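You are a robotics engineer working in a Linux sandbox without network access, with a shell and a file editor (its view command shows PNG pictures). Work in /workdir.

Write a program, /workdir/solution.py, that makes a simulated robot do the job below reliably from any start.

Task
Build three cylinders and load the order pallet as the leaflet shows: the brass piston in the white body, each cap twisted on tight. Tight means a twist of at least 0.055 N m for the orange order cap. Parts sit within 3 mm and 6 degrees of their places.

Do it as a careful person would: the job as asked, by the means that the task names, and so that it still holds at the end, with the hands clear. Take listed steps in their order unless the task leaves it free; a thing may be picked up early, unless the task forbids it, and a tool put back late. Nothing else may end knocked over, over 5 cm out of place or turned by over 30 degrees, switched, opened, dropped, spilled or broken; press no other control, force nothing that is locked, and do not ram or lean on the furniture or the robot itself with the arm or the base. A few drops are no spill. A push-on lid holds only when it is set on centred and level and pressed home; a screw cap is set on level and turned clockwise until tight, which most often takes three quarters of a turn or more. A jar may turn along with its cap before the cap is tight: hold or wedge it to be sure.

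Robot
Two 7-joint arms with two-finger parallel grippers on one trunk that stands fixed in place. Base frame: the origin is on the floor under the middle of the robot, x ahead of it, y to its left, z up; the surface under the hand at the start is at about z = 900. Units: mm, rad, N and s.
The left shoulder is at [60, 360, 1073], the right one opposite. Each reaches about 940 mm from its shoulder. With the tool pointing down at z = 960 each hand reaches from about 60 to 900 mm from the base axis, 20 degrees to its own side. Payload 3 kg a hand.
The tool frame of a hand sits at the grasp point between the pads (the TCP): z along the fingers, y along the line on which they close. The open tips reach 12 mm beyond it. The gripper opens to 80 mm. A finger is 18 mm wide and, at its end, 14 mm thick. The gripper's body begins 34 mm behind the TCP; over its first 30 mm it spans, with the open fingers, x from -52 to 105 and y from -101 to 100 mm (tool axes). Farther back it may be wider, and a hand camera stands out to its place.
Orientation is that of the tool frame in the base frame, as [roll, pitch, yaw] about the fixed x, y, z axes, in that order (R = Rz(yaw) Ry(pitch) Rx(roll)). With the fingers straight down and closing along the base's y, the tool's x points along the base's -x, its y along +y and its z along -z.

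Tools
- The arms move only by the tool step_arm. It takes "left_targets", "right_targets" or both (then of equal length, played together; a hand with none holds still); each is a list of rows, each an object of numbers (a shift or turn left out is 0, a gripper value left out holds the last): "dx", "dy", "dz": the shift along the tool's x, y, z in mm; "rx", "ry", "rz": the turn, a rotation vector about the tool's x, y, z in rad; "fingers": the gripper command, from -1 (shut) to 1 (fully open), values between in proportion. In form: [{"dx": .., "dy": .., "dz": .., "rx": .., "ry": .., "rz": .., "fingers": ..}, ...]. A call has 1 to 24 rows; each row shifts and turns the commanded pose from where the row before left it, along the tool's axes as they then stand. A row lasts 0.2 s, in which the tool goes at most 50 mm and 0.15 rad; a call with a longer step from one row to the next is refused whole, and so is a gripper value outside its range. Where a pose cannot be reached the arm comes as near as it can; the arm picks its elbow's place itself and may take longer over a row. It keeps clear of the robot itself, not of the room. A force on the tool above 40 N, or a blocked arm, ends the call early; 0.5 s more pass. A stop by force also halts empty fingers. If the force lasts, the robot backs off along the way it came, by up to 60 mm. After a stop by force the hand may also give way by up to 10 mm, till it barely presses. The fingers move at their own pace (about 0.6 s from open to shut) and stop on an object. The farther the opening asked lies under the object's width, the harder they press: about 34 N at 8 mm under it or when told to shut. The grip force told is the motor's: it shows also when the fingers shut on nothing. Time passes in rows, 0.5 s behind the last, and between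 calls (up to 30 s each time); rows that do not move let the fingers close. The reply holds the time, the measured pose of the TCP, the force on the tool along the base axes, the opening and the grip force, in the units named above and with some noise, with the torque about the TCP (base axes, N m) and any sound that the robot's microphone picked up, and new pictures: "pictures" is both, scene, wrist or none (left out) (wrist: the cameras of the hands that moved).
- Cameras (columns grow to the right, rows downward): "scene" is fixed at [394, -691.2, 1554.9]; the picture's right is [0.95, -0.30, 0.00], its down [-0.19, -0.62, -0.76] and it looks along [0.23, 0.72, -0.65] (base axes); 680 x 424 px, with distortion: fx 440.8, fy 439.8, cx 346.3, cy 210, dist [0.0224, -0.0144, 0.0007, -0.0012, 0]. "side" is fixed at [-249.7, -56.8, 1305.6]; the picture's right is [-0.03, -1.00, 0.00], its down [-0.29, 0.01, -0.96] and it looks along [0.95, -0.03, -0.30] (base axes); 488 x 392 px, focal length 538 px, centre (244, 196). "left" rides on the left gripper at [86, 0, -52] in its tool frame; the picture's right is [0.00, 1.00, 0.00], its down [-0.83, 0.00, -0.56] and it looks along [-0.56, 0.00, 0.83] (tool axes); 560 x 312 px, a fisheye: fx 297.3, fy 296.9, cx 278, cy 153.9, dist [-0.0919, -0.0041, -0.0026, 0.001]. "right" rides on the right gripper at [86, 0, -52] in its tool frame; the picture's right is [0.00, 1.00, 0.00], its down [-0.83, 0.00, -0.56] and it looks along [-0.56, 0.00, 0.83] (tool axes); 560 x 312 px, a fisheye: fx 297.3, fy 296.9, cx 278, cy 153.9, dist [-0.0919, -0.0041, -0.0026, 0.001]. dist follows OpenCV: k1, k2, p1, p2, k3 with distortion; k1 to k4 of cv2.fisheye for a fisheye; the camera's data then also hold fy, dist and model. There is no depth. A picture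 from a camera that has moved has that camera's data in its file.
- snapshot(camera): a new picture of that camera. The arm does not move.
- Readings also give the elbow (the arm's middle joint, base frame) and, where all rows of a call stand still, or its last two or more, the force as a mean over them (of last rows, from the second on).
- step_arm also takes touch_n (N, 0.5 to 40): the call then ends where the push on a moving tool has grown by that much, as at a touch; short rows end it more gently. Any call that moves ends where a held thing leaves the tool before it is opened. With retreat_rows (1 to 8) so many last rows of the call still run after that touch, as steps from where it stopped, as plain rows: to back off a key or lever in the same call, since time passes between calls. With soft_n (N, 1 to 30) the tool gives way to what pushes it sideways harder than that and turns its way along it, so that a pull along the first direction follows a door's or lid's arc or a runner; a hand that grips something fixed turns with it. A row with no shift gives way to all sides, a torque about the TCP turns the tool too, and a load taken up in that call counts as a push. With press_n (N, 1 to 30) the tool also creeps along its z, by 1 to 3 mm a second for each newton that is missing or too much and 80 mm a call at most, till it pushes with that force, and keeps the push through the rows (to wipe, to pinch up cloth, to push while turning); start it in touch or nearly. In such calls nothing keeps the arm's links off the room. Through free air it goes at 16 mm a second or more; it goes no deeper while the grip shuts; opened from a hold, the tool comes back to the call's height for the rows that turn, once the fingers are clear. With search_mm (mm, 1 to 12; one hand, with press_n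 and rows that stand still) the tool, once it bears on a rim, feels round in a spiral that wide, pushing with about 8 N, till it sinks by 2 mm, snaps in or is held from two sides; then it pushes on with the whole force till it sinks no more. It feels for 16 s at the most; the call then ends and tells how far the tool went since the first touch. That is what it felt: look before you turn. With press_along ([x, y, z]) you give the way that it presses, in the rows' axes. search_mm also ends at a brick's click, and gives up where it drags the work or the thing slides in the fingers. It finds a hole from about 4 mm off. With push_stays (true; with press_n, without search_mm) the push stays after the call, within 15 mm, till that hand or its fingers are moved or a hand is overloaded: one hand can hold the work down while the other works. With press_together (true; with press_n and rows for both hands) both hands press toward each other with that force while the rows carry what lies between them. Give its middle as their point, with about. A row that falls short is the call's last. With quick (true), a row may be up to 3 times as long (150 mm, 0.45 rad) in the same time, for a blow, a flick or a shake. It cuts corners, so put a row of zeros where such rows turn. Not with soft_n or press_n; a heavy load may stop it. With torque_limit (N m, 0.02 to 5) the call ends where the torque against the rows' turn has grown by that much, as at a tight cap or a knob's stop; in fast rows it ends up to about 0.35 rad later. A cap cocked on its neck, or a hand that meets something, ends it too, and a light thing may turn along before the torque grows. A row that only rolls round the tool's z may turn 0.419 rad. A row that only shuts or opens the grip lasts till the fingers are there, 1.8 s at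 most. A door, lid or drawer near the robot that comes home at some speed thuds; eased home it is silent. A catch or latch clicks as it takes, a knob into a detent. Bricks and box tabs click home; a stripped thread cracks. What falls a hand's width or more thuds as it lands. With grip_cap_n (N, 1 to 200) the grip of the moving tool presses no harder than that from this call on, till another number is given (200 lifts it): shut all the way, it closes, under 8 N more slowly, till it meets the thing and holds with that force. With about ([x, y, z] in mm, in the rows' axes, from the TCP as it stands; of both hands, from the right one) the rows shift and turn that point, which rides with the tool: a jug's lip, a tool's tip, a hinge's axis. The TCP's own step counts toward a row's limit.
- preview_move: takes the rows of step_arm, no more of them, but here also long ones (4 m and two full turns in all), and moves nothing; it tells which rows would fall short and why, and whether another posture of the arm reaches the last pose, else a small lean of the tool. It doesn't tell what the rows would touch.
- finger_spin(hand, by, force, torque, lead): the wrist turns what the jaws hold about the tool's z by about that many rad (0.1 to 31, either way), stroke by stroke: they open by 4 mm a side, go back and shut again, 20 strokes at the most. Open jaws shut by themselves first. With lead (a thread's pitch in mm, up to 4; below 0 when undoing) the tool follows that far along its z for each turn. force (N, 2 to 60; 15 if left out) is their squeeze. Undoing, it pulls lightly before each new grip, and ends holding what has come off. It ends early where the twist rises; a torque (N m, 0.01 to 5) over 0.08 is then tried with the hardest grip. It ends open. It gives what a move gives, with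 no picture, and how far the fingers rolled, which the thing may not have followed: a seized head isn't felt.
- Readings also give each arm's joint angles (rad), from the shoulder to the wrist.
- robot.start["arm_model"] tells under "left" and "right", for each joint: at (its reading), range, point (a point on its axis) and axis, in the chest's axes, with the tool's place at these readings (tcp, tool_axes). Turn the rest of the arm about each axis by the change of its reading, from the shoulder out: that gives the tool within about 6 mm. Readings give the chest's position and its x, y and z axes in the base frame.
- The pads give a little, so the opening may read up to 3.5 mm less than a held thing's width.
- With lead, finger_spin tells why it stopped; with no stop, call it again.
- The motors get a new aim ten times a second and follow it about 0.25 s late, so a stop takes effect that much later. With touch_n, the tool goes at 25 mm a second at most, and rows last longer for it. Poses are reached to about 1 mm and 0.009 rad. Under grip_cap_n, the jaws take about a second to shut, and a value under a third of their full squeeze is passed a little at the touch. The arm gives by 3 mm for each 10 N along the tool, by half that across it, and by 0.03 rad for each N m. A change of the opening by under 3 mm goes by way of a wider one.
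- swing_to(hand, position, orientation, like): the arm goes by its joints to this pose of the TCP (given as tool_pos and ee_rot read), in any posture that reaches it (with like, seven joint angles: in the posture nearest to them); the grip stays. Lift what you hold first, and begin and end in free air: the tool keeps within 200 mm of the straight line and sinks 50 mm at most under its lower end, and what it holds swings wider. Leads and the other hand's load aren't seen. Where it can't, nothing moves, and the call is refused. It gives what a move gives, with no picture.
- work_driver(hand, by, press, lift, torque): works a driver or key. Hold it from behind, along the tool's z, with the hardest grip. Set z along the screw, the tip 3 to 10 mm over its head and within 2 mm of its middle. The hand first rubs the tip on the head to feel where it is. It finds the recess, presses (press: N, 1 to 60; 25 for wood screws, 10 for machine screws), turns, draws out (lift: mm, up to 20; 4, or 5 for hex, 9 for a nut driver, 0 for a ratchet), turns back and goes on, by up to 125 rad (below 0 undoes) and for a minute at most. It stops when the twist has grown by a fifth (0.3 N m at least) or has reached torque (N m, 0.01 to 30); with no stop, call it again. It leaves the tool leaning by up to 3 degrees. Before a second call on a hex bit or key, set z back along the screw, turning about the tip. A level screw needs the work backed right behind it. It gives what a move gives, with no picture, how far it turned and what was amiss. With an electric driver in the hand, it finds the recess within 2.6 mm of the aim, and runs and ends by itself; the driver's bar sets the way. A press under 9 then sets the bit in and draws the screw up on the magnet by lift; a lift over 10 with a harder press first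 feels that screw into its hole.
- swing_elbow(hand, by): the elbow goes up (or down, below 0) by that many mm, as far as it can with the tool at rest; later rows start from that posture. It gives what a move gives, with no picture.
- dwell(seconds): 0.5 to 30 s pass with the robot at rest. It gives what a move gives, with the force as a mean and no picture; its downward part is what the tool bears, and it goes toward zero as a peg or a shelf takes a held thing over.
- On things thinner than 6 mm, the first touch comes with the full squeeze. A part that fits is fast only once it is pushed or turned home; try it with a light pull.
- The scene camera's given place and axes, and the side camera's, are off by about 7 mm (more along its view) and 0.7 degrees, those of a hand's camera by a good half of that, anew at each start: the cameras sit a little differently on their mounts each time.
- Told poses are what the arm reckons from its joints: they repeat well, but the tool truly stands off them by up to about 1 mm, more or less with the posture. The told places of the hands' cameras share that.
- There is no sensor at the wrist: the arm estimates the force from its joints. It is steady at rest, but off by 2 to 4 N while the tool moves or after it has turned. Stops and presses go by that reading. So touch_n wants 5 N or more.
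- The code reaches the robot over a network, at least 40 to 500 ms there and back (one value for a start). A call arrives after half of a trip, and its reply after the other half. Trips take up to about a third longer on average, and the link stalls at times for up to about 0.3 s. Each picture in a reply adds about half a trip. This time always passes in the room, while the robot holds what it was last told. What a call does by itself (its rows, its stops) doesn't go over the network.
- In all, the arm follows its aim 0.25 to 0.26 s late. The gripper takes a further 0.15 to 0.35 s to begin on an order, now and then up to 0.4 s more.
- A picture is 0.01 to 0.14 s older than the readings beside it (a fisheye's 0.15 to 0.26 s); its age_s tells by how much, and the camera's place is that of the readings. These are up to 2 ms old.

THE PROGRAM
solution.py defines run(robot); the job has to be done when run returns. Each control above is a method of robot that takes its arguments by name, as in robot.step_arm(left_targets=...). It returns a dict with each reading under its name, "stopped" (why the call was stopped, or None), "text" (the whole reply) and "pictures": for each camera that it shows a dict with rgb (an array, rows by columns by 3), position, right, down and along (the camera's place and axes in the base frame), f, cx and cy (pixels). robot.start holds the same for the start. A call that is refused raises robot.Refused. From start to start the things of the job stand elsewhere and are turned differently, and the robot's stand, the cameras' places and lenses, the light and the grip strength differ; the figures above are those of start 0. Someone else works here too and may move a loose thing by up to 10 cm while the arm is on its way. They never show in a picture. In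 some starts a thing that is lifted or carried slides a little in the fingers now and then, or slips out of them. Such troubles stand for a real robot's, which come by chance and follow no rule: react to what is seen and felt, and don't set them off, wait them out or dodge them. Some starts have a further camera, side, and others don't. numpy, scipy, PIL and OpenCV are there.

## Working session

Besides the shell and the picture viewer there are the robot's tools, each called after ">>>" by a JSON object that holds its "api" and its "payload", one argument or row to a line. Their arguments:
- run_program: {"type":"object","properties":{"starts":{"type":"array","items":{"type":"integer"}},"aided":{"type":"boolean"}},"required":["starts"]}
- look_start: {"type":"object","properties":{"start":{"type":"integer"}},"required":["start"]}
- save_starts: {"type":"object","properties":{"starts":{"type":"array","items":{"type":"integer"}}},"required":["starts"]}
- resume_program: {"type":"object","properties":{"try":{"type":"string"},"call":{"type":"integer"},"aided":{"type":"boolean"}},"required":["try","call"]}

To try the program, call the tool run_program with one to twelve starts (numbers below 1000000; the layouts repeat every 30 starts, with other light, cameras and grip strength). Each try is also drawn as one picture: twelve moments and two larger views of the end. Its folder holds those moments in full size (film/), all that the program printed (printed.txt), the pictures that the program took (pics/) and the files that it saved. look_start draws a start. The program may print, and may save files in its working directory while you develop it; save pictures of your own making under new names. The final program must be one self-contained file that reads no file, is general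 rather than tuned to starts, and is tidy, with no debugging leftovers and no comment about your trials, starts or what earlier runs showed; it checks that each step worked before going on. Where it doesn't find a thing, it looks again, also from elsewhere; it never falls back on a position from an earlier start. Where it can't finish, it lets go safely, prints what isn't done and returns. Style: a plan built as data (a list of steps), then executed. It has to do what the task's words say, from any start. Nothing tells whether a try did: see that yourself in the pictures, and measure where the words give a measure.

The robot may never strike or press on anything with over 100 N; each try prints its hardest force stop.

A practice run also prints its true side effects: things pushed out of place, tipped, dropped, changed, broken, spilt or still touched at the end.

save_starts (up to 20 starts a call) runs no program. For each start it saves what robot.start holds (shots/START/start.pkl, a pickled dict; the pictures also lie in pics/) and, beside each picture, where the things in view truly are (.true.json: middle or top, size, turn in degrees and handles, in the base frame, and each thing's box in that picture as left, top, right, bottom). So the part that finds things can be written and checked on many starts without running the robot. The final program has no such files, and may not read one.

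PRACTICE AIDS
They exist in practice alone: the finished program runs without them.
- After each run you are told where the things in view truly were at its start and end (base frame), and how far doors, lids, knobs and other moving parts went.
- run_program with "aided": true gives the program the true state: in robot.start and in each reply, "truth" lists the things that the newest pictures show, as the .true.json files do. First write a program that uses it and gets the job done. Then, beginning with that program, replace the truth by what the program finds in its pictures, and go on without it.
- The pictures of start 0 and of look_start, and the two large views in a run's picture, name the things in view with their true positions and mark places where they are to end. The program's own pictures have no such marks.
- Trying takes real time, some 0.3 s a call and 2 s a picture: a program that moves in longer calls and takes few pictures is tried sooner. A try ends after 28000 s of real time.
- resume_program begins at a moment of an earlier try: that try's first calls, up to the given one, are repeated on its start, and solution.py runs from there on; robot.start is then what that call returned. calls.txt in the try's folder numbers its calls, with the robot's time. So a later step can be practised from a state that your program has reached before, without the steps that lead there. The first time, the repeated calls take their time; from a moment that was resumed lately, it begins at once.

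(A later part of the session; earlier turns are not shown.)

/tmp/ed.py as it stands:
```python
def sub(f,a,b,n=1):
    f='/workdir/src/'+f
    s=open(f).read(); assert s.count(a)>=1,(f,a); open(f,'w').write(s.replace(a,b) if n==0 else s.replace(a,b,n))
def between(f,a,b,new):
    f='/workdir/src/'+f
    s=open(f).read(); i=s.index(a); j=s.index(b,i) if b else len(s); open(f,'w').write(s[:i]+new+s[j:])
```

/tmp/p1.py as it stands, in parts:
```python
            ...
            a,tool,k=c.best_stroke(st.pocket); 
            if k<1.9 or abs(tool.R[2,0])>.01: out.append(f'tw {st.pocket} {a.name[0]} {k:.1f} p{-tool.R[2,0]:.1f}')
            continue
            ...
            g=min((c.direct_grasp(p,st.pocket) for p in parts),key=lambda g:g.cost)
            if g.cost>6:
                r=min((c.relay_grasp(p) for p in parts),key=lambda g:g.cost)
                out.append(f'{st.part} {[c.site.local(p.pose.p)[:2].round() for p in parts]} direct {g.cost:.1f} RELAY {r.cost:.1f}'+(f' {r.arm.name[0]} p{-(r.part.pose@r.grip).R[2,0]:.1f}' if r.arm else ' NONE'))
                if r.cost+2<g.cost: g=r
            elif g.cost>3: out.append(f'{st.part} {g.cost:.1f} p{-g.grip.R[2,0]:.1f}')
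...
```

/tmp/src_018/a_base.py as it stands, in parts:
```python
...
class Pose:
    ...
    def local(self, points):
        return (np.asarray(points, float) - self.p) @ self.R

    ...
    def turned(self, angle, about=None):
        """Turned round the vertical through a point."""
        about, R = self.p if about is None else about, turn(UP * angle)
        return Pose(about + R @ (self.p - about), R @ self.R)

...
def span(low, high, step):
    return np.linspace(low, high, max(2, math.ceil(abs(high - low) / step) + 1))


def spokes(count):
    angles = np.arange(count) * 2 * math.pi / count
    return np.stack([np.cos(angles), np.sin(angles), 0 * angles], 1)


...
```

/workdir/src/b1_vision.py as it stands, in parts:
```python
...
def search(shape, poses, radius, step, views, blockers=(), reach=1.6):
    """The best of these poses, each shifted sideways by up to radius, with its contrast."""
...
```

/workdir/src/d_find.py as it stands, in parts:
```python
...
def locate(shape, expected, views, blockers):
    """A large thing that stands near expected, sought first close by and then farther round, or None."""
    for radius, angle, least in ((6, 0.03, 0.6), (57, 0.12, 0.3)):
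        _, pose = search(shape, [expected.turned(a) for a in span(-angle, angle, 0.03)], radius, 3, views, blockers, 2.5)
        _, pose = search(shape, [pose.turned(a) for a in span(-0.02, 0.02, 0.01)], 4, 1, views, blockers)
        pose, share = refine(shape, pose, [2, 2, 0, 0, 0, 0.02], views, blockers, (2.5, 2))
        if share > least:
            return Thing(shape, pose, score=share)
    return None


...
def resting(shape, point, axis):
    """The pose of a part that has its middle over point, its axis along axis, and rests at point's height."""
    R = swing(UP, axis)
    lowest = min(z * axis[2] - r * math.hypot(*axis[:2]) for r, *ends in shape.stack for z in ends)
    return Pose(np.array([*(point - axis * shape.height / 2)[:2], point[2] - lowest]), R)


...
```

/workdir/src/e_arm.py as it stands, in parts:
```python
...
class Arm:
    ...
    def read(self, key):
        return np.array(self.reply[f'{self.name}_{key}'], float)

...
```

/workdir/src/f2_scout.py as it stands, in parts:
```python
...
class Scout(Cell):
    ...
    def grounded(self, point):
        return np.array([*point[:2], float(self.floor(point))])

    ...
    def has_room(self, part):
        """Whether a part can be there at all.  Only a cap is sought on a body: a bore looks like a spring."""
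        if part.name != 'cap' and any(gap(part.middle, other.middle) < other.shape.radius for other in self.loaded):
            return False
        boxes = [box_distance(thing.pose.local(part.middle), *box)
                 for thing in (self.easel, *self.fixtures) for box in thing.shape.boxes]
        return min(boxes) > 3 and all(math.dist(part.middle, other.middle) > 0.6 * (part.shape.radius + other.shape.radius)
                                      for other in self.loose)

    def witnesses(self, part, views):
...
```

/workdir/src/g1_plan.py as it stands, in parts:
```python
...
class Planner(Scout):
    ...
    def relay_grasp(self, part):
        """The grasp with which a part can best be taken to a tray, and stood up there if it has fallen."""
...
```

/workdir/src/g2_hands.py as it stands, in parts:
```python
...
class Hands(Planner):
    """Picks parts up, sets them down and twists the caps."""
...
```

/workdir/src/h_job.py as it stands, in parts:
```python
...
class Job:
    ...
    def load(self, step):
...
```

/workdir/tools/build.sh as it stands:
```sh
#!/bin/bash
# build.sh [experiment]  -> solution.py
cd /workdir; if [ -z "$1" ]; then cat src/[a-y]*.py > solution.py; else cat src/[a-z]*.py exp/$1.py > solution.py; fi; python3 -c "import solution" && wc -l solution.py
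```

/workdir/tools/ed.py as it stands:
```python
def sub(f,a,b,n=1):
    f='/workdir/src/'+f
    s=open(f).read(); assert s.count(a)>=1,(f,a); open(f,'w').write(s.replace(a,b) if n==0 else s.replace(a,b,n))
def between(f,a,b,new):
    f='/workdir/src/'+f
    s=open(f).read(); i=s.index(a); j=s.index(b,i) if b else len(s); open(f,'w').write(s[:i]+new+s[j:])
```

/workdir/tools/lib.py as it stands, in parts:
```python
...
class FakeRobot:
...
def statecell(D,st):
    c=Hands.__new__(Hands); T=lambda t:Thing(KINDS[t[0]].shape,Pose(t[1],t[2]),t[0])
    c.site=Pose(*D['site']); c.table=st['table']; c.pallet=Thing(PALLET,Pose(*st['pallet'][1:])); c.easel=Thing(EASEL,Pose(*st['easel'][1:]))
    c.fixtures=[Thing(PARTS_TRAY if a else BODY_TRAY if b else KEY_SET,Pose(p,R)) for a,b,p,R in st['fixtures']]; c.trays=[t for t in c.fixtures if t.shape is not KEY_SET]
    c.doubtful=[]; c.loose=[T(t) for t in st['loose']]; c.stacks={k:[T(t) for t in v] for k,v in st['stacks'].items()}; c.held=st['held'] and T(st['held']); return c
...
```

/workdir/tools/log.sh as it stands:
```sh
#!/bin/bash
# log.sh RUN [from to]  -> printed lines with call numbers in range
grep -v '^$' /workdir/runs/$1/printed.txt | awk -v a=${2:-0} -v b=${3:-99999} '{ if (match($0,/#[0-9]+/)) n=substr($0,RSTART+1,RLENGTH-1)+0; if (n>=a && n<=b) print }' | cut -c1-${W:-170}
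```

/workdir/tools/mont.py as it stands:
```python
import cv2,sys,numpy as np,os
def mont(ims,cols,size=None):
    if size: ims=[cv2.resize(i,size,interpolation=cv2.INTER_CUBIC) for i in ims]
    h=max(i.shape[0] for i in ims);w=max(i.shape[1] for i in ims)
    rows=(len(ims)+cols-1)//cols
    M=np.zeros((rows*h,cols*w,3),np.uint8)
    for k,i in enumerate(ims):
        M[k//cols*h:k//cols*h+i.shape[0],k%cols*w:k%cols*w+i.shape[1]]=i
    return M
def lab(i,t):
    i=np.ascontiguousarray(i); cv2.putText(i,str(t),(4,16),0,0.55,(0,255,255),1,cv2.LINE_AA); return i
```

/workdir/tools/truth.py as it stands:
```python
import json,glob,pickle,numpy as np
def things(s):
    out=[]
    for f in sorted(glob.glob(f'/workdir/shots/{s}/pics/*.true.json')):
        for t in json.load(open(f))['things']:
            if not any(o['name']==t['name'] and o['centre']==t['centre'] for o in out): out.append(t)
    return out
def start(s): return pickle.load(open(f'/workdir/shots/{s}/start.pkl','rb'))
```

```bash
cd /workdir; python3 - <<'E'
exec(open('/workdir/tools/ed.py').read())
sub('d_find.py',"""        _, pose = search(shape, [expected.turned(a) for a in span(-angle, angle, 0.03)], radius, 3, views, blockers, 2.5)
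""","""        poses = [expected.turned(a) for a in span(-angle, angle, 0.03)]
        _, pose = search(shape, poses, radius, 3, views, blockers, 2.5)
""")
sub('f2_scout.py',"""        return min(boxes) > 3 and all(math.dist(part.middle, other.middle) > 0.6 * (part.shape.radius + other.shape.radius)
                                      for other in self.loose)
""","""        return min(boxes) > 3 and all(
            math.dist(part.middle, other.middle) > 0.6 * (part.shape.radius + other.shape.radius) for other in self.loose)
""")
sub('f2_scout.py',"""        return min(boxes) > 3 and all(
            math.dist(part.middle, other.middle) > 0.6 * (part.shape.radius + other.shape.radius) for other in self.loose)
""","""        apart = [math.dist(part.middle, other.middle) / (part.shape.radius + other.shape.radius) for other in self.loose]
        return min(boxes) > 3 and min(apart, default=1) > 0.6
""")
sub('f2_scout.py',"""        apart = [math.dist(part.middle, other.middle) / (part.shape.radius + other.shape.radius) for other in self.loose]
""","""        radius = part.shape.radius
        apart = [math.dist(part.middle, other.middle) / (radius + other.shape.radius) for other in self.loose]
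""")
E
sed -i 's/if k<1.9 or/if k<6 or/; s/g.cost>6/g.cost>7/; s/r.cost+2</r.cost+3</' /tmp/p1.py; cp /tmp/p1.py tools/p1.py
(OMP_NUM_THREADS=1 python3 tools/p1.py $(seq 0 2 28) > /tmp/p1a.txt 2>&1 &) ; OMP_NUM_THREADS=1 timeout 560 python3 tools/p1.py $(seq 1 2 29) > /tmp/p1b.txt 2>&1; sleep 10; sort -n /tmp/p1a.txt /tmp/p1b.txt | sed 's/array//g' | cut -c1-330
```

```text
0 39s ['cap 3.9 p-0.0']
1 47s ['white body 3.3 p-0.3', 'spring 3.9 p-0.0', 'cap 3.8 p-0.1']
2 22s ['spring [([-95., -83.])] direct inf RELAY 4.2 r p0.1', 'cap [([ -36., -140.])] direct 9.8 RELAY 4.2 l p-0.8']
3 21s ['cap 3.2 p-0.0', 'cap 3.4 p0.1', 'cap 3.9 p-0.0']
4 34s ['spring 3.3 p0.3', 'cap 3.9 p-0.0']
5 28s ['red piston 3.2 p0.4', 'cap 3.9 p-0.0']
6 48s ['cap 3.9 p-0.0']
7 8s ['data carrier [([ 95., 305.])] direct inf RELAY 2.4 l p-0.6']
8 27s ['spring 3.9 p-0.0']
9 42s ['cap 3.8 p-0.0', 'cap 3.8 p-0.0', 'data carrier 3.2 p0.2']
10 22s ['cap 3.9 p-0.0']
11 40s ['cap 3.9 p-0.0', 'cap 3.9 p-0.0']
12 79s ['white body 5.3 p-0.4', 'spring 3.8 p-0.0', 'cap 3.8 p-0.0', 'cap 3.8 p-0.0', 'cap 3.8 p-0.0']
13 21s ['white body 3.1 p0.2', 'cap 3.9 p-0.0', 'data carrier 3.1 p-0.0']
14 39s ['white body 4.4 p-0.4', 'cap 3.8 p-0.0']
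15 42s ['white body 4.7 p0.4', 'cap 3.8 p-0.0', 'cap 3.9 p-0.0']
16 25s ['spring [([ 106., -130.])] direct inf RELAY inf NONE', 'cap 3.9 p-0.0', 'cap 3.9 p-0.0']
17 17s ['cap 3.9 p-0.0']
18 52s ['white body 3.2 p-0.3', 'cap 3.8 p-0.0', 'cap 3.9 p-0.0']
19 61s ['spring 4.4 p-0.0', 'cap 3.9 p-0.0', 'cap 4.1 p-0.0']
20 28s ['green body [([176., 257.])] direct 22.5 RELAY 4.7 l p-0.8', 'cap 3.8 p-0.0']
21 33s ['white body 3.1 p0.1', 'cap 3.9 p-0.0']
22 41s ['white body 4.4 p-0.4', 'cap 3.8 p-0.1']
23 10s ['spring 6.1 p0.4']
24 29s ['red piston 3.0 p0.4', 'cap 3.9 p-0.0']
25 51s ['blue body 3.4 p-0.4', 'cap 3.8 p-0.0', 'cap 4.3 p-0.0', 'data carrier [([ 33., 343.])] direct inf RELAY 2.1 l p-0.6']
27 27s ['spring 3.6 p-0.0', 'cap 3.9 p-0.0']
29 42s ['cap 3.9 p-0.0', 'data carrier 3.2 p0.2']
```

```bash
cd /workdir; tail -2 /tmp/p1a.txt | sed 's/array//g' | cut -c1-400; python3 - <<'E'
exec(open('/workdir/tools/lib.py').read())
D=pickle.load(open('runs/018_start16/log.pkl','rb'))
st=[s for s in D['state'] if s['tag']=='measure' and s['part'][0]=='spring' and abs(s['part'][2][2,2])<.5][0]
c=statecell(D,st); c.arms=Hands(FakeRobot(16)).arms; c.workers=c.arms[:1]; c.active=c.arms[0]
p=[p for p in c.loose if p.fallen and p.name=='spring'][0]
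print(c.site.local(p.middle),c.site.R.T@p.pose.axis,c.site.local(c.easel.pose.p))
t0=time.time(); g=c.relay_grasp(p); print(g.cost,g.arm and g.arm.name,g.opening,g.arm and -(p.pose@g.grip).R[2,0],time.time()-t0)
for a in range(0,180,15):
    p.pose=resting(p.shape,c.grounded(p.middle),c.site.R@spokes(24)[a//15])
    g=c.relay_grasp(p); print(a,round(g.cost,1),g.arm and (g.arm.name,round(-(p.pose@g.grip).R[2,0],1)))
E
```

```text
26 53s ['white body [([ 71., 298.])] direct inf RELAY 1.8 l p-0.6', 'cap 3.8 p-0.0', 'cap 4.1 p-0.0']
28 58s ['blue body [([ 63., 325.])] direct inf RELAY 1.1 l p-0.6', 'cap 3.8 p-0.0']
[ 111.9  -127.77    7.25] [ 1.   -0.03  0.  ] [145.93  22.97   0.  ]
4.36607595274539 left 28.5 0.1986693307950612 7.346105337142944
0 4.4 ('left', np.float64(0.2))
15 5.6 ('left', np.float64(0.2))
30 inf None
45 inf None
60 inf None
75 inf None
90 inf None
105 inf None
120 inf None
135 inf None
150 27.3 ('right', np.float64(-0.3))
165 9.0 ('right', np.float64(-0.5))
```

```bash
cd /workdir; tools/build.sh full
```

```text
1999 solution.py
```

>>> {"api": "run_program", "payload": {
  "starts": [2,8,15,19,26,10,23,12],
  "aided": true
}}

```text
start 2: the program ran to its end; ended at 962 s after 416 calls; force stops 0; side effects: none; picture: runs/022_start2/film.png
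truly, at the start (base frame, mm): green order body middle [476.0, 767.0, 912.0], turned 123.0 degrees; red order piston middle [477.0, 232.0, 910.0], turned 152.0 degrees; black order spring middle [263.0, 383.0, 907.0], turned 97.0 degrees; white order body middle [326.0, 760.0, 911.0], turned -103.0 degrees; brass order piston middle [435.0, 187.0, 914.0], turned -102.0 degrees; black order spring middle [473.0, 301.0, 907.0], turned 166.0 degrees; blue order body middle [401.0, 640.0, 916.0], turned 164.0 degrees; red order piston middle [265.0, 466.0, 910.0], turned 158.0 degrees; black order spring middle [262.0, 317.0, 907.0], turned 153.0 degrees; data carrier middle [328.0, 665.0, 913.0], turned -90.0 degrees; orange order cap middle [322.0, 326.0, 908.0], turned 90.0 degrees; orange order cap middle [347.0, 263.0, 908.0], turned 4.0 degrees; orange order cap middle [537.0, 215.0, 904.0], turned 125.0 degrees; order pallet middle [358.0, 466.0, 920.0], turned -180.0 degrees; hex key set middle [475.0, 520.0, 914.0], turned -90.0 degrees; order body tray middle [368.0, 634.0, 904.0], turned -90.0 degrees
truly, at the end (base frame, mm): green order body middle [391.0, 522.0, 947.0], turned 137.0 degrees; red order piston middle [326.0, 407.0, 948.0], turned 74.0 degrees; black order spring middle [263.0, 383.0, 907.0], turned 97.0 degrees; white order body middle [390.0, 408.0, 946.0], turned -104.0 degrees; brass order piston middle [390.0, 408.0, 948.0], turned -121.0 degrees; black order spring middle [326.0, 407.0, 949.0], turned 7.0 degrees; blue order body middle [325.0, 407.0, 947.0], turned 95.0 degrees; red order piston middle [392.0, 522.0, 948.0], turned 173.0 degrees; data carrier middle [326.0, 523.0, 944.0], turned -90.0 degrees; orange order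 cap middle [322.0, 326.0, 908.0], turned 90.0 degrees; orange order cap middle [325.0, 407.0, 960.0], turned -102.0 degrees; orange order cap middle [390.0, 408.0, 957.0], turned 164.0 degrees; order pallet middle [358.0, 465.0, 920.0], turned 180.0 degrees; order leaflet middle [591.0, 500.0, 1033.0], turned -90.0 degrees; hex key set middle [475.0, 520.0, 914.0], turned -90.0 degrees; order parts tray middle [368.0, 260.0, 904.0], turned -90.0 degrees

start 8: the program ran to its end; ended at 576 s after 259 calls; force stops 0; side effects: none; picture: runs/022_start8/film.png
truly, at the start (base frame, mm): green order body middle [378.0, 501.0, 916.0], turned -90.0 degrees; red order piston middle [315.0, 395.0, 910.0], turned -73.0 degrees; black order spring middle [358.0, 222.0, 911.0], turned 34.0 degrees; white order body middle [497.0, 642.0, 911.0], turned 105.0 degrees; brass order piston middle [539.0, 111.0, 910.0], turned 24.0 degrees; black order spring middle [658.0, 116.0, 907.0], turned 14.0 degrees; blue order body middle [458.0, 501.0, 916.0], turned -10.0 degrees; red order piston middle [512.0, 335.0, 910.0], turned -8.0 degrees; black order spring middle [331.0, 165.0, 907.0], turned 137.0 degrees; data carrier middle [410.0, 690.0, 909.0], turned 43.0 degrees; orange order cap middle [444.0, 130.0, 908.0], turned 124.0 degrees; orange order cap middle [503.0, 276.0, 906.0], turned 176.0 degrees; orange order cap middle [369.0, 112.0, 908.0], turned 39.0 degrees; order parts tray middle [418.0, 160.0, 904.0], turned -90.0 degrees; order pallet middle [408.0, 366.0, 920.0], turned -180.0 degrees; order body tray middle [418.0, 534.0, 904.0], turned -90.0 degrees
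truly, at the end (base frame, mm): green order body middle [438.0, 422.0, 947.0], turned -127.0 degrees; red order piston middle [437.0, 422.0, 948.0], turned -145.0 degrees; black order spring middle [436.0, 308.0, 949.0], turned -44.0 degrees; white order body middle [436.0, 308.0, 946.0], turned 28.0 degrees; brass order piston middle [436.0, 308.0, 948.0], turned -21.0 degrees; black order spring middle [369.0, 308.0, 949.0], turned -5.0 degrees; blue order body middle [370.0, 308.0, 947.0], turned -119.0 degrees; red order piston middle [370.0, 308.0, 948.0], turned -78.0 degrees; black order spring middle [436.0, 421.0, 949.0], turned 66.0 degrees; data carrier middle [373.0, 424.0, 944.0], turned 39.0 degrees; orange order cap middle [370.0, 308.0, 960.0], turned 24.0 degrees; orange order cap middle [438.0, 422.0, 960.0], turned 46.0 degrees; orange order cap middle [436.0, 308.0, 957.0], turned -67.0 degrees; order pallet middle [404.0, 365.0, 920.0], turned 179.0 degrees; hex key set middle [525.0, 420.0, 914.0], turned -90.0 degrees; order leaflet middle [641.0, 400.0, 1033.0], turned -90.0 degrees

start 15: the program ran to its end; ended at 740 s after 301 calls; force stops 0; side effects: none; picture: runs/022_start15/film.png
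truly, at the start (base frame, mm): green order body middle [751.0, 118.0, 912.0], turned -54.0 degrees; red order piston middle [568.0, -26.0, 910.0], turned -65.0 degrees; black order spring middle [470.0, -439.0, 907.0], turned -68.0 degrees; white order body middle [853.0, 13.0, 911.0], turned 129.0 degrees; brass order piston middle [528.0, -427.0, 910.0], turned 12.0 degrees; black order spring middle [431.0, -154.0, 907.0], turned -139.0 degrees; blue order body middle [738.0, -41.0, 916.0], turned 109.0 degrees; red order piston middle [316.0, -275.0, 910.0], turned 128.0 degrees; black order spring middle [433.0, -252.0, 911.0], turned 170.0 degrees; data carrier middle [702.0, 26.0, 913.0], turned -135.0 degrees; orange order cap middle [458.0, -209.0, 908.0], turned 45.0 degrees; orange order cap middle [377.0, -222.0, 906.0], turned -59.0 degrees; orange order cap middle [365.0, -303.0, 908.0], turned 45.0 degrees; order leaflet middle [771.0, -276.0, 1033.0], turned -135.0 degrees; order body tray middle [709.0, -24.0, 904.0], turned -135.0 degrees; order parts tray middle [444.0, -288.0, 904.0], turned -135.0 degrees
truly, at the end (base frame, mm): green order body middle [649.0, -114.0, 947.0], turned -115.0 degrees; red order piston middle [649.0, -114.0, 948.0], turned -126.0 degrees; black order spring middle [566.0, -194.0, 949.0], turned -151.0 degrees; white order body middle [566.0, -194.0, 946.0], turned -76.0 degrees; brass order piston middle [566.0, -194.0, 948.0], turned 81.0 degrees; black order spring middle [521.0, -146.0, 949.0], turned 155.0 degrees; blue order body middle [521.0, -147.0, 947.0], turned 44.0 degrees; red order piston middle [521.0, -147.0, 948.0], turned 62.0 degrees; black order spring middle [649.0, -114.0, 949.0],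 turned 50.0 degrees; data carrier middle [603.0, -68.0, 944.0], turned -135.0 degrees; orange order cap middle [649.0, -114.0, 960.0], turned -80.0 degrees; orange order cap middle [521.0, -147.0, 960.0], turned -160.0 degrees; orange order cap middle [566.0, -194.0, 957.0], turned -64.0 degrees; order parts tray middle [444.0, -288.0, 904.0], turned -135.0 degrees; order pallet middle [585.0, -131.0, 920.0], turned 134.0 degrees

start 19: the program ran to its end; ended at 716 s after 308 calls; force stops 0; side effects: none; picture: runs/022_start19/film.png
truly, at the start (base frame, mm): green order body middle [622.0, 16.0, 916.0], turned -135.0 degrees; red order piston middle [300.0, -224.0, 910.0], turned 0.0 degrees; black order spring middle [397.0, -267.0, 911.0], turned -49.0 degrees; white order body middle [703.0, -24.0, 915.0], turned -100.0 degrees; brass order piston middle [451.0, -404.0, 910.0], turned 99.0 degrees; black order spring middle [462.0, -347.0, 907.0], turned 101.0 degrees; blue order body middle [822.0, 90.0, 912.0], turned -149.0 degrees; red order piston middle [494.0, -426.0, 910.0], turned -100.0 degrees; black order spring middle [602.0, -197.0, 907.0], turned -79.0 degrees; data carrier middle [728.0, 170.0, 909.0], turned 33.0 degrees; orange order cap middle [423.0, -174.0, 908.0], turned 45.0 degrees; orange order cap middle [376.0, -221.0, 908.0], turned 45.0 degrees; orange order cap middle [325.0, -277.0, 908.0], turned -117.0 degrees; order leaflet middle [749.0, -242.0, 1033.0], turned -136.0 degrees; order parts tray middle [409.0, -253.0, 904.0], turned -135.0 degrees; order pallet middle [547.0, -101.0, 920.0], turned 135.0 degrees
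truly, at the end (base frame, mm): green order body middle [614.0, -88.0, 947.0], turned 114.0 degrees; red order piston middle [486.0, -126.0, 948.0], turned -86.0 degrees; black order spring middle [486.0, -127.0, 949.0], turned -131.0 degrees; white order body middle [534.0, -171.0, 946.0], turned -160.0 degrees; brass order piston middle [534.0, -171.0, 948.0], turned 45.0 degrees; black order spring middle [535.0, -171.0, 949.0], turned -50.0 degrees; blue order body middle [486.0, -125.0, 947.0], turned 156.0 degrees; red order piston middle [614.0, -89.0, 948.0], turned -120.0 degrees; black order spring middle [615.0, -88.0, 949.0], turned -144.0 degrees; data carrier middle [567.0, -42.0, 944.0], turned 33.0 degrees; orange order cap middle [534.0, -171.0, 957.0], turned -82.0 degrees; orange order cap middle [486.0, -125.0, 960.0], turned -71.0 degrees; orange order cap middle [614.0, -88.0, 960.0], turned 139.0 degrees; order parts tray middle [409.0, -253.0, 904.0], turned -135.0 degrees; order pallet middle [550.0, -106.0, 920.0], turned 136.0 degrees

start 26: the program ran to its end; ended at 126 s after 58 calls; force stops 0; side effects: none; picture: runs/022_start26/film.png
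truly, at the start (base frame, mm): green order body middle [763.0, 158.0, 916.0], turned -135.0 degrees; red order piston middle [477.0, -51.0, 910.0], turned 132.0 degrees; black order spring middle [706.0, -296.0, 907.0], turned -174.0 degrees; white order body middle [950.0, 202.0, 911.0], turned 150.0 degrees; brass order piston middle [636.0, 128.0, 910.0], turned -149.0 degrees; black order spring middle [566.0, -144.0, 911.0], turned 80.0 degrees; blue order body middle [869.0, 271.0, 912.0], turned 141.0 degrees; red order piston middle [617.0, -236.0, 910.0], turned 7.0 degrees; black order spring middle [724.0, -67.0, 907.0], turned -107.0 degrees; data carrier middle [808.0, 203.0, 913.0], turned -135.0 degrees; orange order cap middle [632.0, -84.0, 909.0], turned -63.0 degrees; orange order cap middle [518.0, -79.0, 908.0], turned 45.0 degrees; orange order cap middle [471.0, -126.0, 908.0], turned 45.0 degrees; order parts tray middle [550.0, -112.0, 904.0], turned -135.0 degrees; order pallet middle [689.0, 41.0, 920.0], turned 135.0 degrees; order leaflet middle [877.0, -100.0, 1033.0], turned -135.0 degrees
truly, at the end (base frame, mm): green order body middle [763.0, 158.0, 916.0], turned -135.0 degrees; red order piston middle [477.0, -51.0, 910.0], turned 132.0 degrees; black order spring middle [706.0, -296.0, 907.0], turned -174.0 degrees; white order body middle [950.0, 202.0, 911.0], turned 150.0 degrees; brass order piston middle [636.0, 128.0, 910.0], turned -149.0 degrees; black order spring middle [566.0, -144.0, 911.0], turned 80.0 degrees; blue order body middle [869.0, 271.0, 912.0], turned 141.0 degrees; red order piston middle [617.0, -236.0, 910.0], turned 7.0 degrees; black order spring middle [724.0, -67.0, 907.0], turned -107.0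 degrees; data carrier middle [808.0, 203.0, 913.0], turned -135.0 degrees; orange order cap middle [632.0, -84.0, 909.0], turned -63.0 degrees; orange order cap middle [518.0, -79.0, 908.0], turned 45.0 degrees; orange order cap middle [471.0, -126.0, 908.0], turned 45.0 degrees

start 10: the program ran to its end; ended at 587 s after 260 calls; force stops 0; side effects: none; picture: runs/022_start10/film.png
truly, at the start (base frame, mm): green order body middle [445.0, 548.0, 916.0], turned 144.0 degrees; red order piston middle [502.0, 295.0, 910.0], turned -167.0 degrees; black order spring middle [515.0, 175.0, 907.0], turned -154.0 degrees; white order body middle [473.0, 645.0, 911.0], turned 52.0 degrees; brass order piston middle [366.0, 72.0, 914.0], turned 139.0 degrees; black order spring middle [530.0, 97.0, 907.0], turned -55.0 degrees; blue order body middle [377.0, 639.0, 912.0], turned 34.0 degrees; red order piston middle [471.0, 245.0, 914.0], turned -76.0 degrees; black order spring middle [312.0, 303.0, 907.0], turned 139.0 degrees; data carrier middle [378.0, 565.0, 913.0], turned -90.0 degrees; orange order cap middle [372.0, 226.0, 908.0], turned 90.0 degrees; orange order cap middle [324.0, 144.0, 907.0], turned 166.0 degrees; orange order cap middle [623.0, 121.0, 904.0], turned -126.0 degrees; order parts tray middle [418.0, 160.0, 904.0], turned -90.0 degrees; order pallet middle [408.0, 366.0, 920.0], turned -180.0 degrees; order body tray middle [418.0, 534.0, 904.0], turned -90.0 degrees
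truly, at the end (base frame, mm): green order body middle [445.0, 429.0, 947.0], turned 76.0 degrees; red order piston middle [378.0, 316.0, 948.0], turned 144.0 degrees; black order spring middle [443.0, 314.0, 949.0], turned 144.0 degrees; white order body middle [443.0, 315.0, 946.0], turned -8.0 degrees; brass order piston middle [443.0, 314.0, 948.0], turned 80.0 degrees; black order spring middle [377.0, 315.0, 949.0], turned -105.0 degrees; blue order body middle [378.0, 316.0, 947.0], turned 29.0 degrees; red order piston middle [444.0, 429.0, 948.0], turned -106.0 degrees; black order spring middle [444.0, 428.0, 949.0], turned -138.0 degrees; data carrier middle [379.0, 430.0, 944.0], turned -90.0 degrees; orange order cap middle [445.0, 429.0, 960.0], turned 65.0 degrees; orange order cap middle [378.0, 316.0, 960.0], turned 67.0 degrees; orange order cap middle [443.0, 315.0, 957.0], turned -43.0 degrees; order pallet middle [411.0, 372.0, 920.0], turned 179.0 degrees; hex key set middle [525.0, 420.0, 914.0], turned -90.0 degrees; order leaflet middle [641.0, 400.0, 1033.0], turned -90.0 degrees

start 23: the program ran to its end; ended at 574 s after 276 calls; force stops 0; side effects: none; picture: runs/022_start23/film.png
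truly, at the start (base frame, mm): green order body middle [403.0, 561.0, 916.0], turned -94.0 degrees; red order piston middle [321.0, 133.0, 910.0], turned 38.0 degrees; black order spring middle [462.0, 258.0, 911.0], turned 36.0 degrees; white order body middle [408.0, 717.0, 911.0], turned -109.0 degrees; brass order piston middle [309.0, 177.0, 910.0], turned -115.0 degrees; black order spring middle [632.0, 202.0, 907.0], turned -79.0 degrees; blue order body middle [431.0, 622.0, 916.0], turned 49.0 degrees; red order piston middle [516.0, 373.0, 910.0], turned 64.0 degrees; black order spring middle [530.0, 124.0, 907.0], turned 117.0 degrees; data carrier middle [363.0, 623.0, 913.0], turned -92.0 degrees; orange order cap middle [322.0, 280.0, 906.0], turned -46.0 degrees; orange order cap middle [372.0, 210.0, 908.0], turned 90.0 degrees; orange order cap middle [473.0, 193.0, 908.0], turned -168.0 degrees; order pallet middle [408.0, 416.0, 920.0], turned -180.0 degrees; order body tray middle [402.0, 591.0, 904.0], turned -92.0 degrees; hex key set middle [525.0, 470.0, 914.0], turned -90.0 degrees
truly, at the end (base frame, mm): green order body middle [445.0, 476.0, 947.0], turned 167.0 degrees; red order piston middle [444.0, 476.0, 948.0], turned -19.0 degrees; black order spring middle [439.0, 362.0, 949.0], turned -22.0 degrees; white order body middle [440.0, 361.0, 946.0], turned 178.0 degrees; brass order piston middle [439.0, 362.0, 948.0], turned 178.0 degrees; black order spring middle [445.0, 475.0, 949.0], turned 131.0 degrees; blue order body middle [374.0, 364.0, 947.0], turned -50.0 degrees; red order piston middle [373.0, 363.0, 948.0], turned -12.0 degrees; black order spring middle [372.0, 363.0, 949.0], turned 32.0 degrees; data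 carrier middle [379.0, 479.0, 944.0], turned -92.0 degrees; orange order cap middle [445.0, 476.0, 960.0], turned -149.0 degrees; orange order cap middle [440.0, 361.0, 957.0], turned -16.0 degrees; orange order cap middle [374.0, 364.0, 960.0], turned 72.0 degrees; order pallet middle [410.0, 420.0, 920.0], turned 177.0 degrees; hex key set middle [525.0, 470.0, 914.0], turned -90.0 degrees; order leaflet middle [647.0, 450.0, 1033.0], turned -89.0 degrees

start 12: the program ran to its end; ended at 622 s after 278 calls; force stops 0; side effects: none; picture: runs/022_start12/film.png
truly, at the start (base frame, mm): green order body middle [724.0, 136.0, 916.0], turned -138.0 degrees; red order piston middle [467.0, -207.0, 914.0], turned 127.0 degrees; black order spring middle [551.0, -284.0, 907.0], turned 110.0 degrees; white order body middle [897.0, 127.0, 911.0], turned -1.0 degrees; brass order piston middle [679.0, -113.0, 910.0], turned -142.0 degrees; black order spring middle [440.0, -96.0, 907.0], turned 8.0 degrees; blue order body middle [760.0, 91.0, 916.0], turned 55.0 degrees; red order piston middle [483.0, -36.0, 910.0], turned -116.0 degrees; black order spring middle [603.0, -237.0, 907.0], turned -5.0 degrees; data carrier middle [859.0, 213.0, 909.0], turned -157.0 degrees; orange order cap middle [529.0, -68.0, 908.0], turned 45.0 degrees; orange order cap middle [592.0, -138.0, 908.0], turned 50.0 degrees; orange order cap middle [425.0, -166.0, 908.0], turned -25.0 degrees; order parts tray middle [515.0, -147.0, 904.0], turned -135.0 degrees; order pallet middle [653.0, 6.0, 920.0], turned 135.0 degrees; order leaflet middle [842.0, -135.0, 1033.0], turned -135.0 degrees
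truly, at the end (base frame, mm): green order body middle [718.0, 25.0, 947.0], turned 126.0 degrees; red order piston middle [590.0, -9.0, 948.0], turned 61.0 degrees; black order spring middle [591.0, -9.0, 949.0], turned 44.0 degrees; white order body middle [636.0, -56.0, 946.0], turned 172.0 degrees; brass order piston middle [636.0, -56.0, 948.0], turned 152.0 degrees; blue order body middle [590.0, -10.0, 947.0], turned 49.0 degrees; red order piston middle [717.0, 25.0, 948.0], turned -179.0 degrees; black order spring middle [637.0, -56.0, 949.0], turned -99.0 degrees; data carrier middle [671.0, 72.0, 944.0], turned 173.0 degrees; orange order cap middle [718.0, 25.0, 960.0], turned -85.0 degrees; orange order cap middle [636.0, -56.0, 957.0], turned -35.0 degrees; orange order cap middle [590.0, -10.0, 960.0], turned -127.0 degrees; order parts tray middle [514.0, -148.0, 904.0], turned -135.0 degrees
```

```bash
cd /workdir; for s in 2 26 8 15 19 10 23 12; do echo "== $s"; grep -h -E "setback|END|stopped|BUG|done|SEARCH" runs/022_start$s/printed.txt | cut -c1-150 | uniq -c | head -16; done; grep -h "place:" runs/022_start12/printed.txt | tail -5 | cut -c1-200
```

```text
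== 2
      1 setback, calibrate the cameras: no camera could be calibrated
      1 setback, load the green body (green pocket): the green body is not where it was seen
      1 setback, load the spring (green pocket): out of reach
      2 setback, load the spring (green pocket): it found no way there; nothing moved
      1 setback, load the spring (green pocket): out of reach
      2 setback, load the spring (green pocket): it found no way there; nothing moved
      1 setback, load the spring (green pocket): out of reach
      1 setback, load the spring (green pocket): the arm did not get there
      2 setback, load the spring (green pocket): it found no way there; nothing moved
      1 setback, load the spring (green pocket): out of reach
      1 setback, load the spring (green pocket): it found no way there; nothing moved
      1 setback, tighten the cap (white pocket): the cap is not seated in its body
     11 setback, tighten the cap (white pocket): the cap is not where it was seen
      1 not done: load the spring (green pocket); tighten the cap (white pocket); load the cap (green pocket); tighten the cap (green pocket); inspect the cap
      1 END t 961.8 409
== 26
      5 setback, calibrate the cameras: the pallet has moved
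      7 setback, calibrate the cameras: no camera could be calibrated
      1 not done: calibrate the cameras; survey the table; load the blue body (blue pocket); load the white body (white pocket); load the green body (green po
      1 END t 125.5 58
== 8
      1    #41 stopped: stopped in row 1 (left hand): it sank and bears again, or is held from two sides; the commanded pose is now th
      1 #41   SEARCH ['the left tool went since the first touch: [-2.8, 0.9, -6.5]', 'head pan, tilt: [0.499, 0.806]', 'stopped in row 1 (left hand): it sank 
      1 done
      1 END t 575.9 259
== 15
      1 done
      1 END t 740.0 301
== 19
      1    #55 stopped: stopped in row 1 (left hand): it sank and bears again, or is held from two sides; the commanded pose is now th
      1 #55   SEARCH ['the left tool went since the first touch: [-2.2, 0.1, -7.7]', 'stopped in row 1 (left hand): it sank and bears again, or is held from']
      1    #77 stopped: stopped in row 1 (left hand): it sank and bears again, or is held from two sides; the commanded pose is now th
      1 #77   SEARCH ['the left tool went since the first touch: [1.5, 1.4, -6.4]', 'stopped in row 1 (left hand): it sank and bears again, or is held from']
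      1 setback, load the spring (white pocket): the spring is not where it was seen
      1 done
      1 END t 715.8 308
== 10
      1    #199 stopped: stopped in row 5 (left hand): the held thing left the tool; the commanded pose is now the measured one
      1 #199   place raised stopped in row 5 (left hand): the held thing left the tool; the commanded pose i
      1 setback, load the cap (green pocket): stopped in row 5 (left hand): the held thing left the tool; the commanded pose is now the measured one
      1 done
      1 END t 586.9 260
== 23
      1 #129   SEARCH ['the left tool went since the first touch: [1.6, 0.5, -2.3]']
      1 setback, load the spring (green pocket): the spring does not go in
      1 #154   SEARCH ['the left tool went since the first touch: [0.5, 0.3, -3.0]']
      1 done
      1 END t 573.9 276
== 12
      1    #123 stopped: stopped in row 1 (right hand): it sank and bears again, or is held from two sides; the commanded pose is now t
      1 #123   SEARCH ['the right tool went since the first touch: [2.3, -3.0, -8.9]', 'stopped in row 1 (right hand): it sank and bears again, or is held fro
      1 done
      1 END t 622.0 278
#161   place: v78 T green [716, 24] y-170 t0 z[934, 959] | black [717, 23] y12 t0 z[942, 956] | red [716, 24] y-115 t0 z[937, 958]
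#172   place: v83 T red [588, -10] y127 t0 z[937, 958] | black [587, -11] y110 t0 z[942, 956] | blue [588, -11] y115 t0 z[934, 959] | orange [588, -11] y-25 t0 z[956, 964]
#205   place: v91 T white [634, -57] y-124 t0 z[934, 957] | brass [634, -57] y-144 t0 z[937, 958] | black [635, -57] y-35 t0 z[942, 956] | orange [634, -57] y65 t0 z[953, 962]
#238   place: v99 T green [717, 25] y-170 t0 z[934, 959] | black [718, 24] y12 t0 z[942, 956] | red [717, 25] y-115 t0 z[937, 958] | orange [717, 25] y15 t0 z[956, 964]
#271   place: v107 T data [671, 72] y173 t0 z[934, 953]
```

```bash
cd /workdir; tools/log.sh 022_start26 | head -20; grep -h "tighten:" runs/022_*/printed.txt | sed 's/ T .*//' | cut -c1-120; grep -h "evidence.*spring" runs/022_*/printed.txt | awk '{print $5,$6}' | sort | tr '\n' ';'
```

```text
#3   set_up raised the pallet has moved
setback, calibrate the cameras: the pallet has moved
#10   set_up raised the pallet has moved
setback, calibrate the cameras: the pallet has moved
#14   set_up raised the pallet has moved
setback, calibrate the cameras: the pallet has moved
#23   set_up raised the pallet has moved
setback, calibrate the cameras: the pallet has moved
#26   set_up raised the pallet has moved
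setback, calibrate the cameras: the pallet has moved
#31   set_up raised no camera could be calibrated
setback, calibrate the cameras: no camera could be calibrated
#35   set_up raised no camera could be calibrated
setback, calibrate the cameras: no camera could be calibrated
#39   set_up raised no camera could be calibrated
setback, calibrate the cameras: no camera could be calibrated
#43   set_up raised no camera could be calibrated
setback, calibrate the cameras: no camera could be calibrated
#47   set_up raised no camera could be calibrated
setback, calibrate the cameras: no camera could be calibrated
#158   tighten: True [0.05 0.06 0.07 0.09 0.09 0.06]
#193   tighten: True [ 0.1   0.11 -0.04  0.12  0.06  0.08]
#243   tighten: True [0.01 0.09 0.13 0.07 0.11 0.13]
#194   tighten: True [0.06 0.07 0.06 0.2  0.11 0.11]
#227   tighten: True [0.05 0.15 0.14 0.19 0.13 0.18]
#260   tighten: True [0.05 0.11 0.33 0.13 0.14 0.23]
#200   tighten: True [0.02 0.06 0.24 0.16 0.22 0.13]
#234   tighten: False [0.09 0.18 0.06 0.02 0.12 0.04]
#246   tighten: True [0.09 0.18 0.06 0.02 0.12 0.04 0.17]
#284   tighten: True [0.12 0.16 0.   0.19 0.05 0.06]
#209   tighten: False [0.02 0.05 0.06 0.09 0.02 0.07]
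#221   tighten: True [0.02 0.05 0.06 0.09 0.02 0.07 0.13]
#256   tighten: True [0.02 0.06 0.08 0.12 0.05 0.09]
#290   tighten: True [0.02 0.12 0.05 0.15 0.06 0.15]
#261   tighten: True [0.05 0.06 0.15 0.12 0.19 0.07]
#192   tighten: True [ 0.08  0.    0.02 -0.04  0.19  0.04  0.03]
#225   tighten: True [-0.02  0.13  0.09  0.09  0.14  0.14]
#259   tighten: True [0.05 0.02 0.16 0.1  0.15 0.11]
#171   tighten: True [0.02 0.02 0.1  0.13 0.15 0.13]
#204   tighten: True [0.   0.03 0.08 0.04 0.14 0.13]
#239   tighten: True [0.   0.07 0.07 0.02 0.1  0.07 0.14]
blue 0.25;blue 0.64;blue 0.67;blue 0.80;blue 0.95;blue 1.00;blue 1.00;blue 1.00;green 0.69;green 0.78;green 1.00;green 1.00;green 1.00;green 1.00;white 0.00;white 0.33;white 0.41;white 0.57;white 0.78;white 0.80;white 0.80;white 0.82;white 0.83;white 0.95;
```

```bash
cd /workdir && wc -l src/*.py && ls runs | tail -30
```

```text
  142 src/a_base.py
  325 src/b1_vision.py
   88 src/b2_things.py
  100 src/c_reach.py
   79 src/d_find.py
  142 src/e_arm.py
  252 src/f1_cell.py
  180 src/f2_scout.py
  194 src/g1_plan.py
  252 src/g2_hands.py
  154 src/h_job.py
   33 src/z_dev.py
 1941 total
009_start0
010_start0
011_start0
012_start0
013_start3
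014_start0
014_start3
015_start0
015_start3
016_start0
017_start0
018_start15
018_start16
018_start19
018_start2
018_start26
018_start27
018_start7
018_start8
019_start2
020_start16
021_start16
022_start10
022_start12
022_start15
022_start19
022_start2
022_start23
022_start26
022_start8
```

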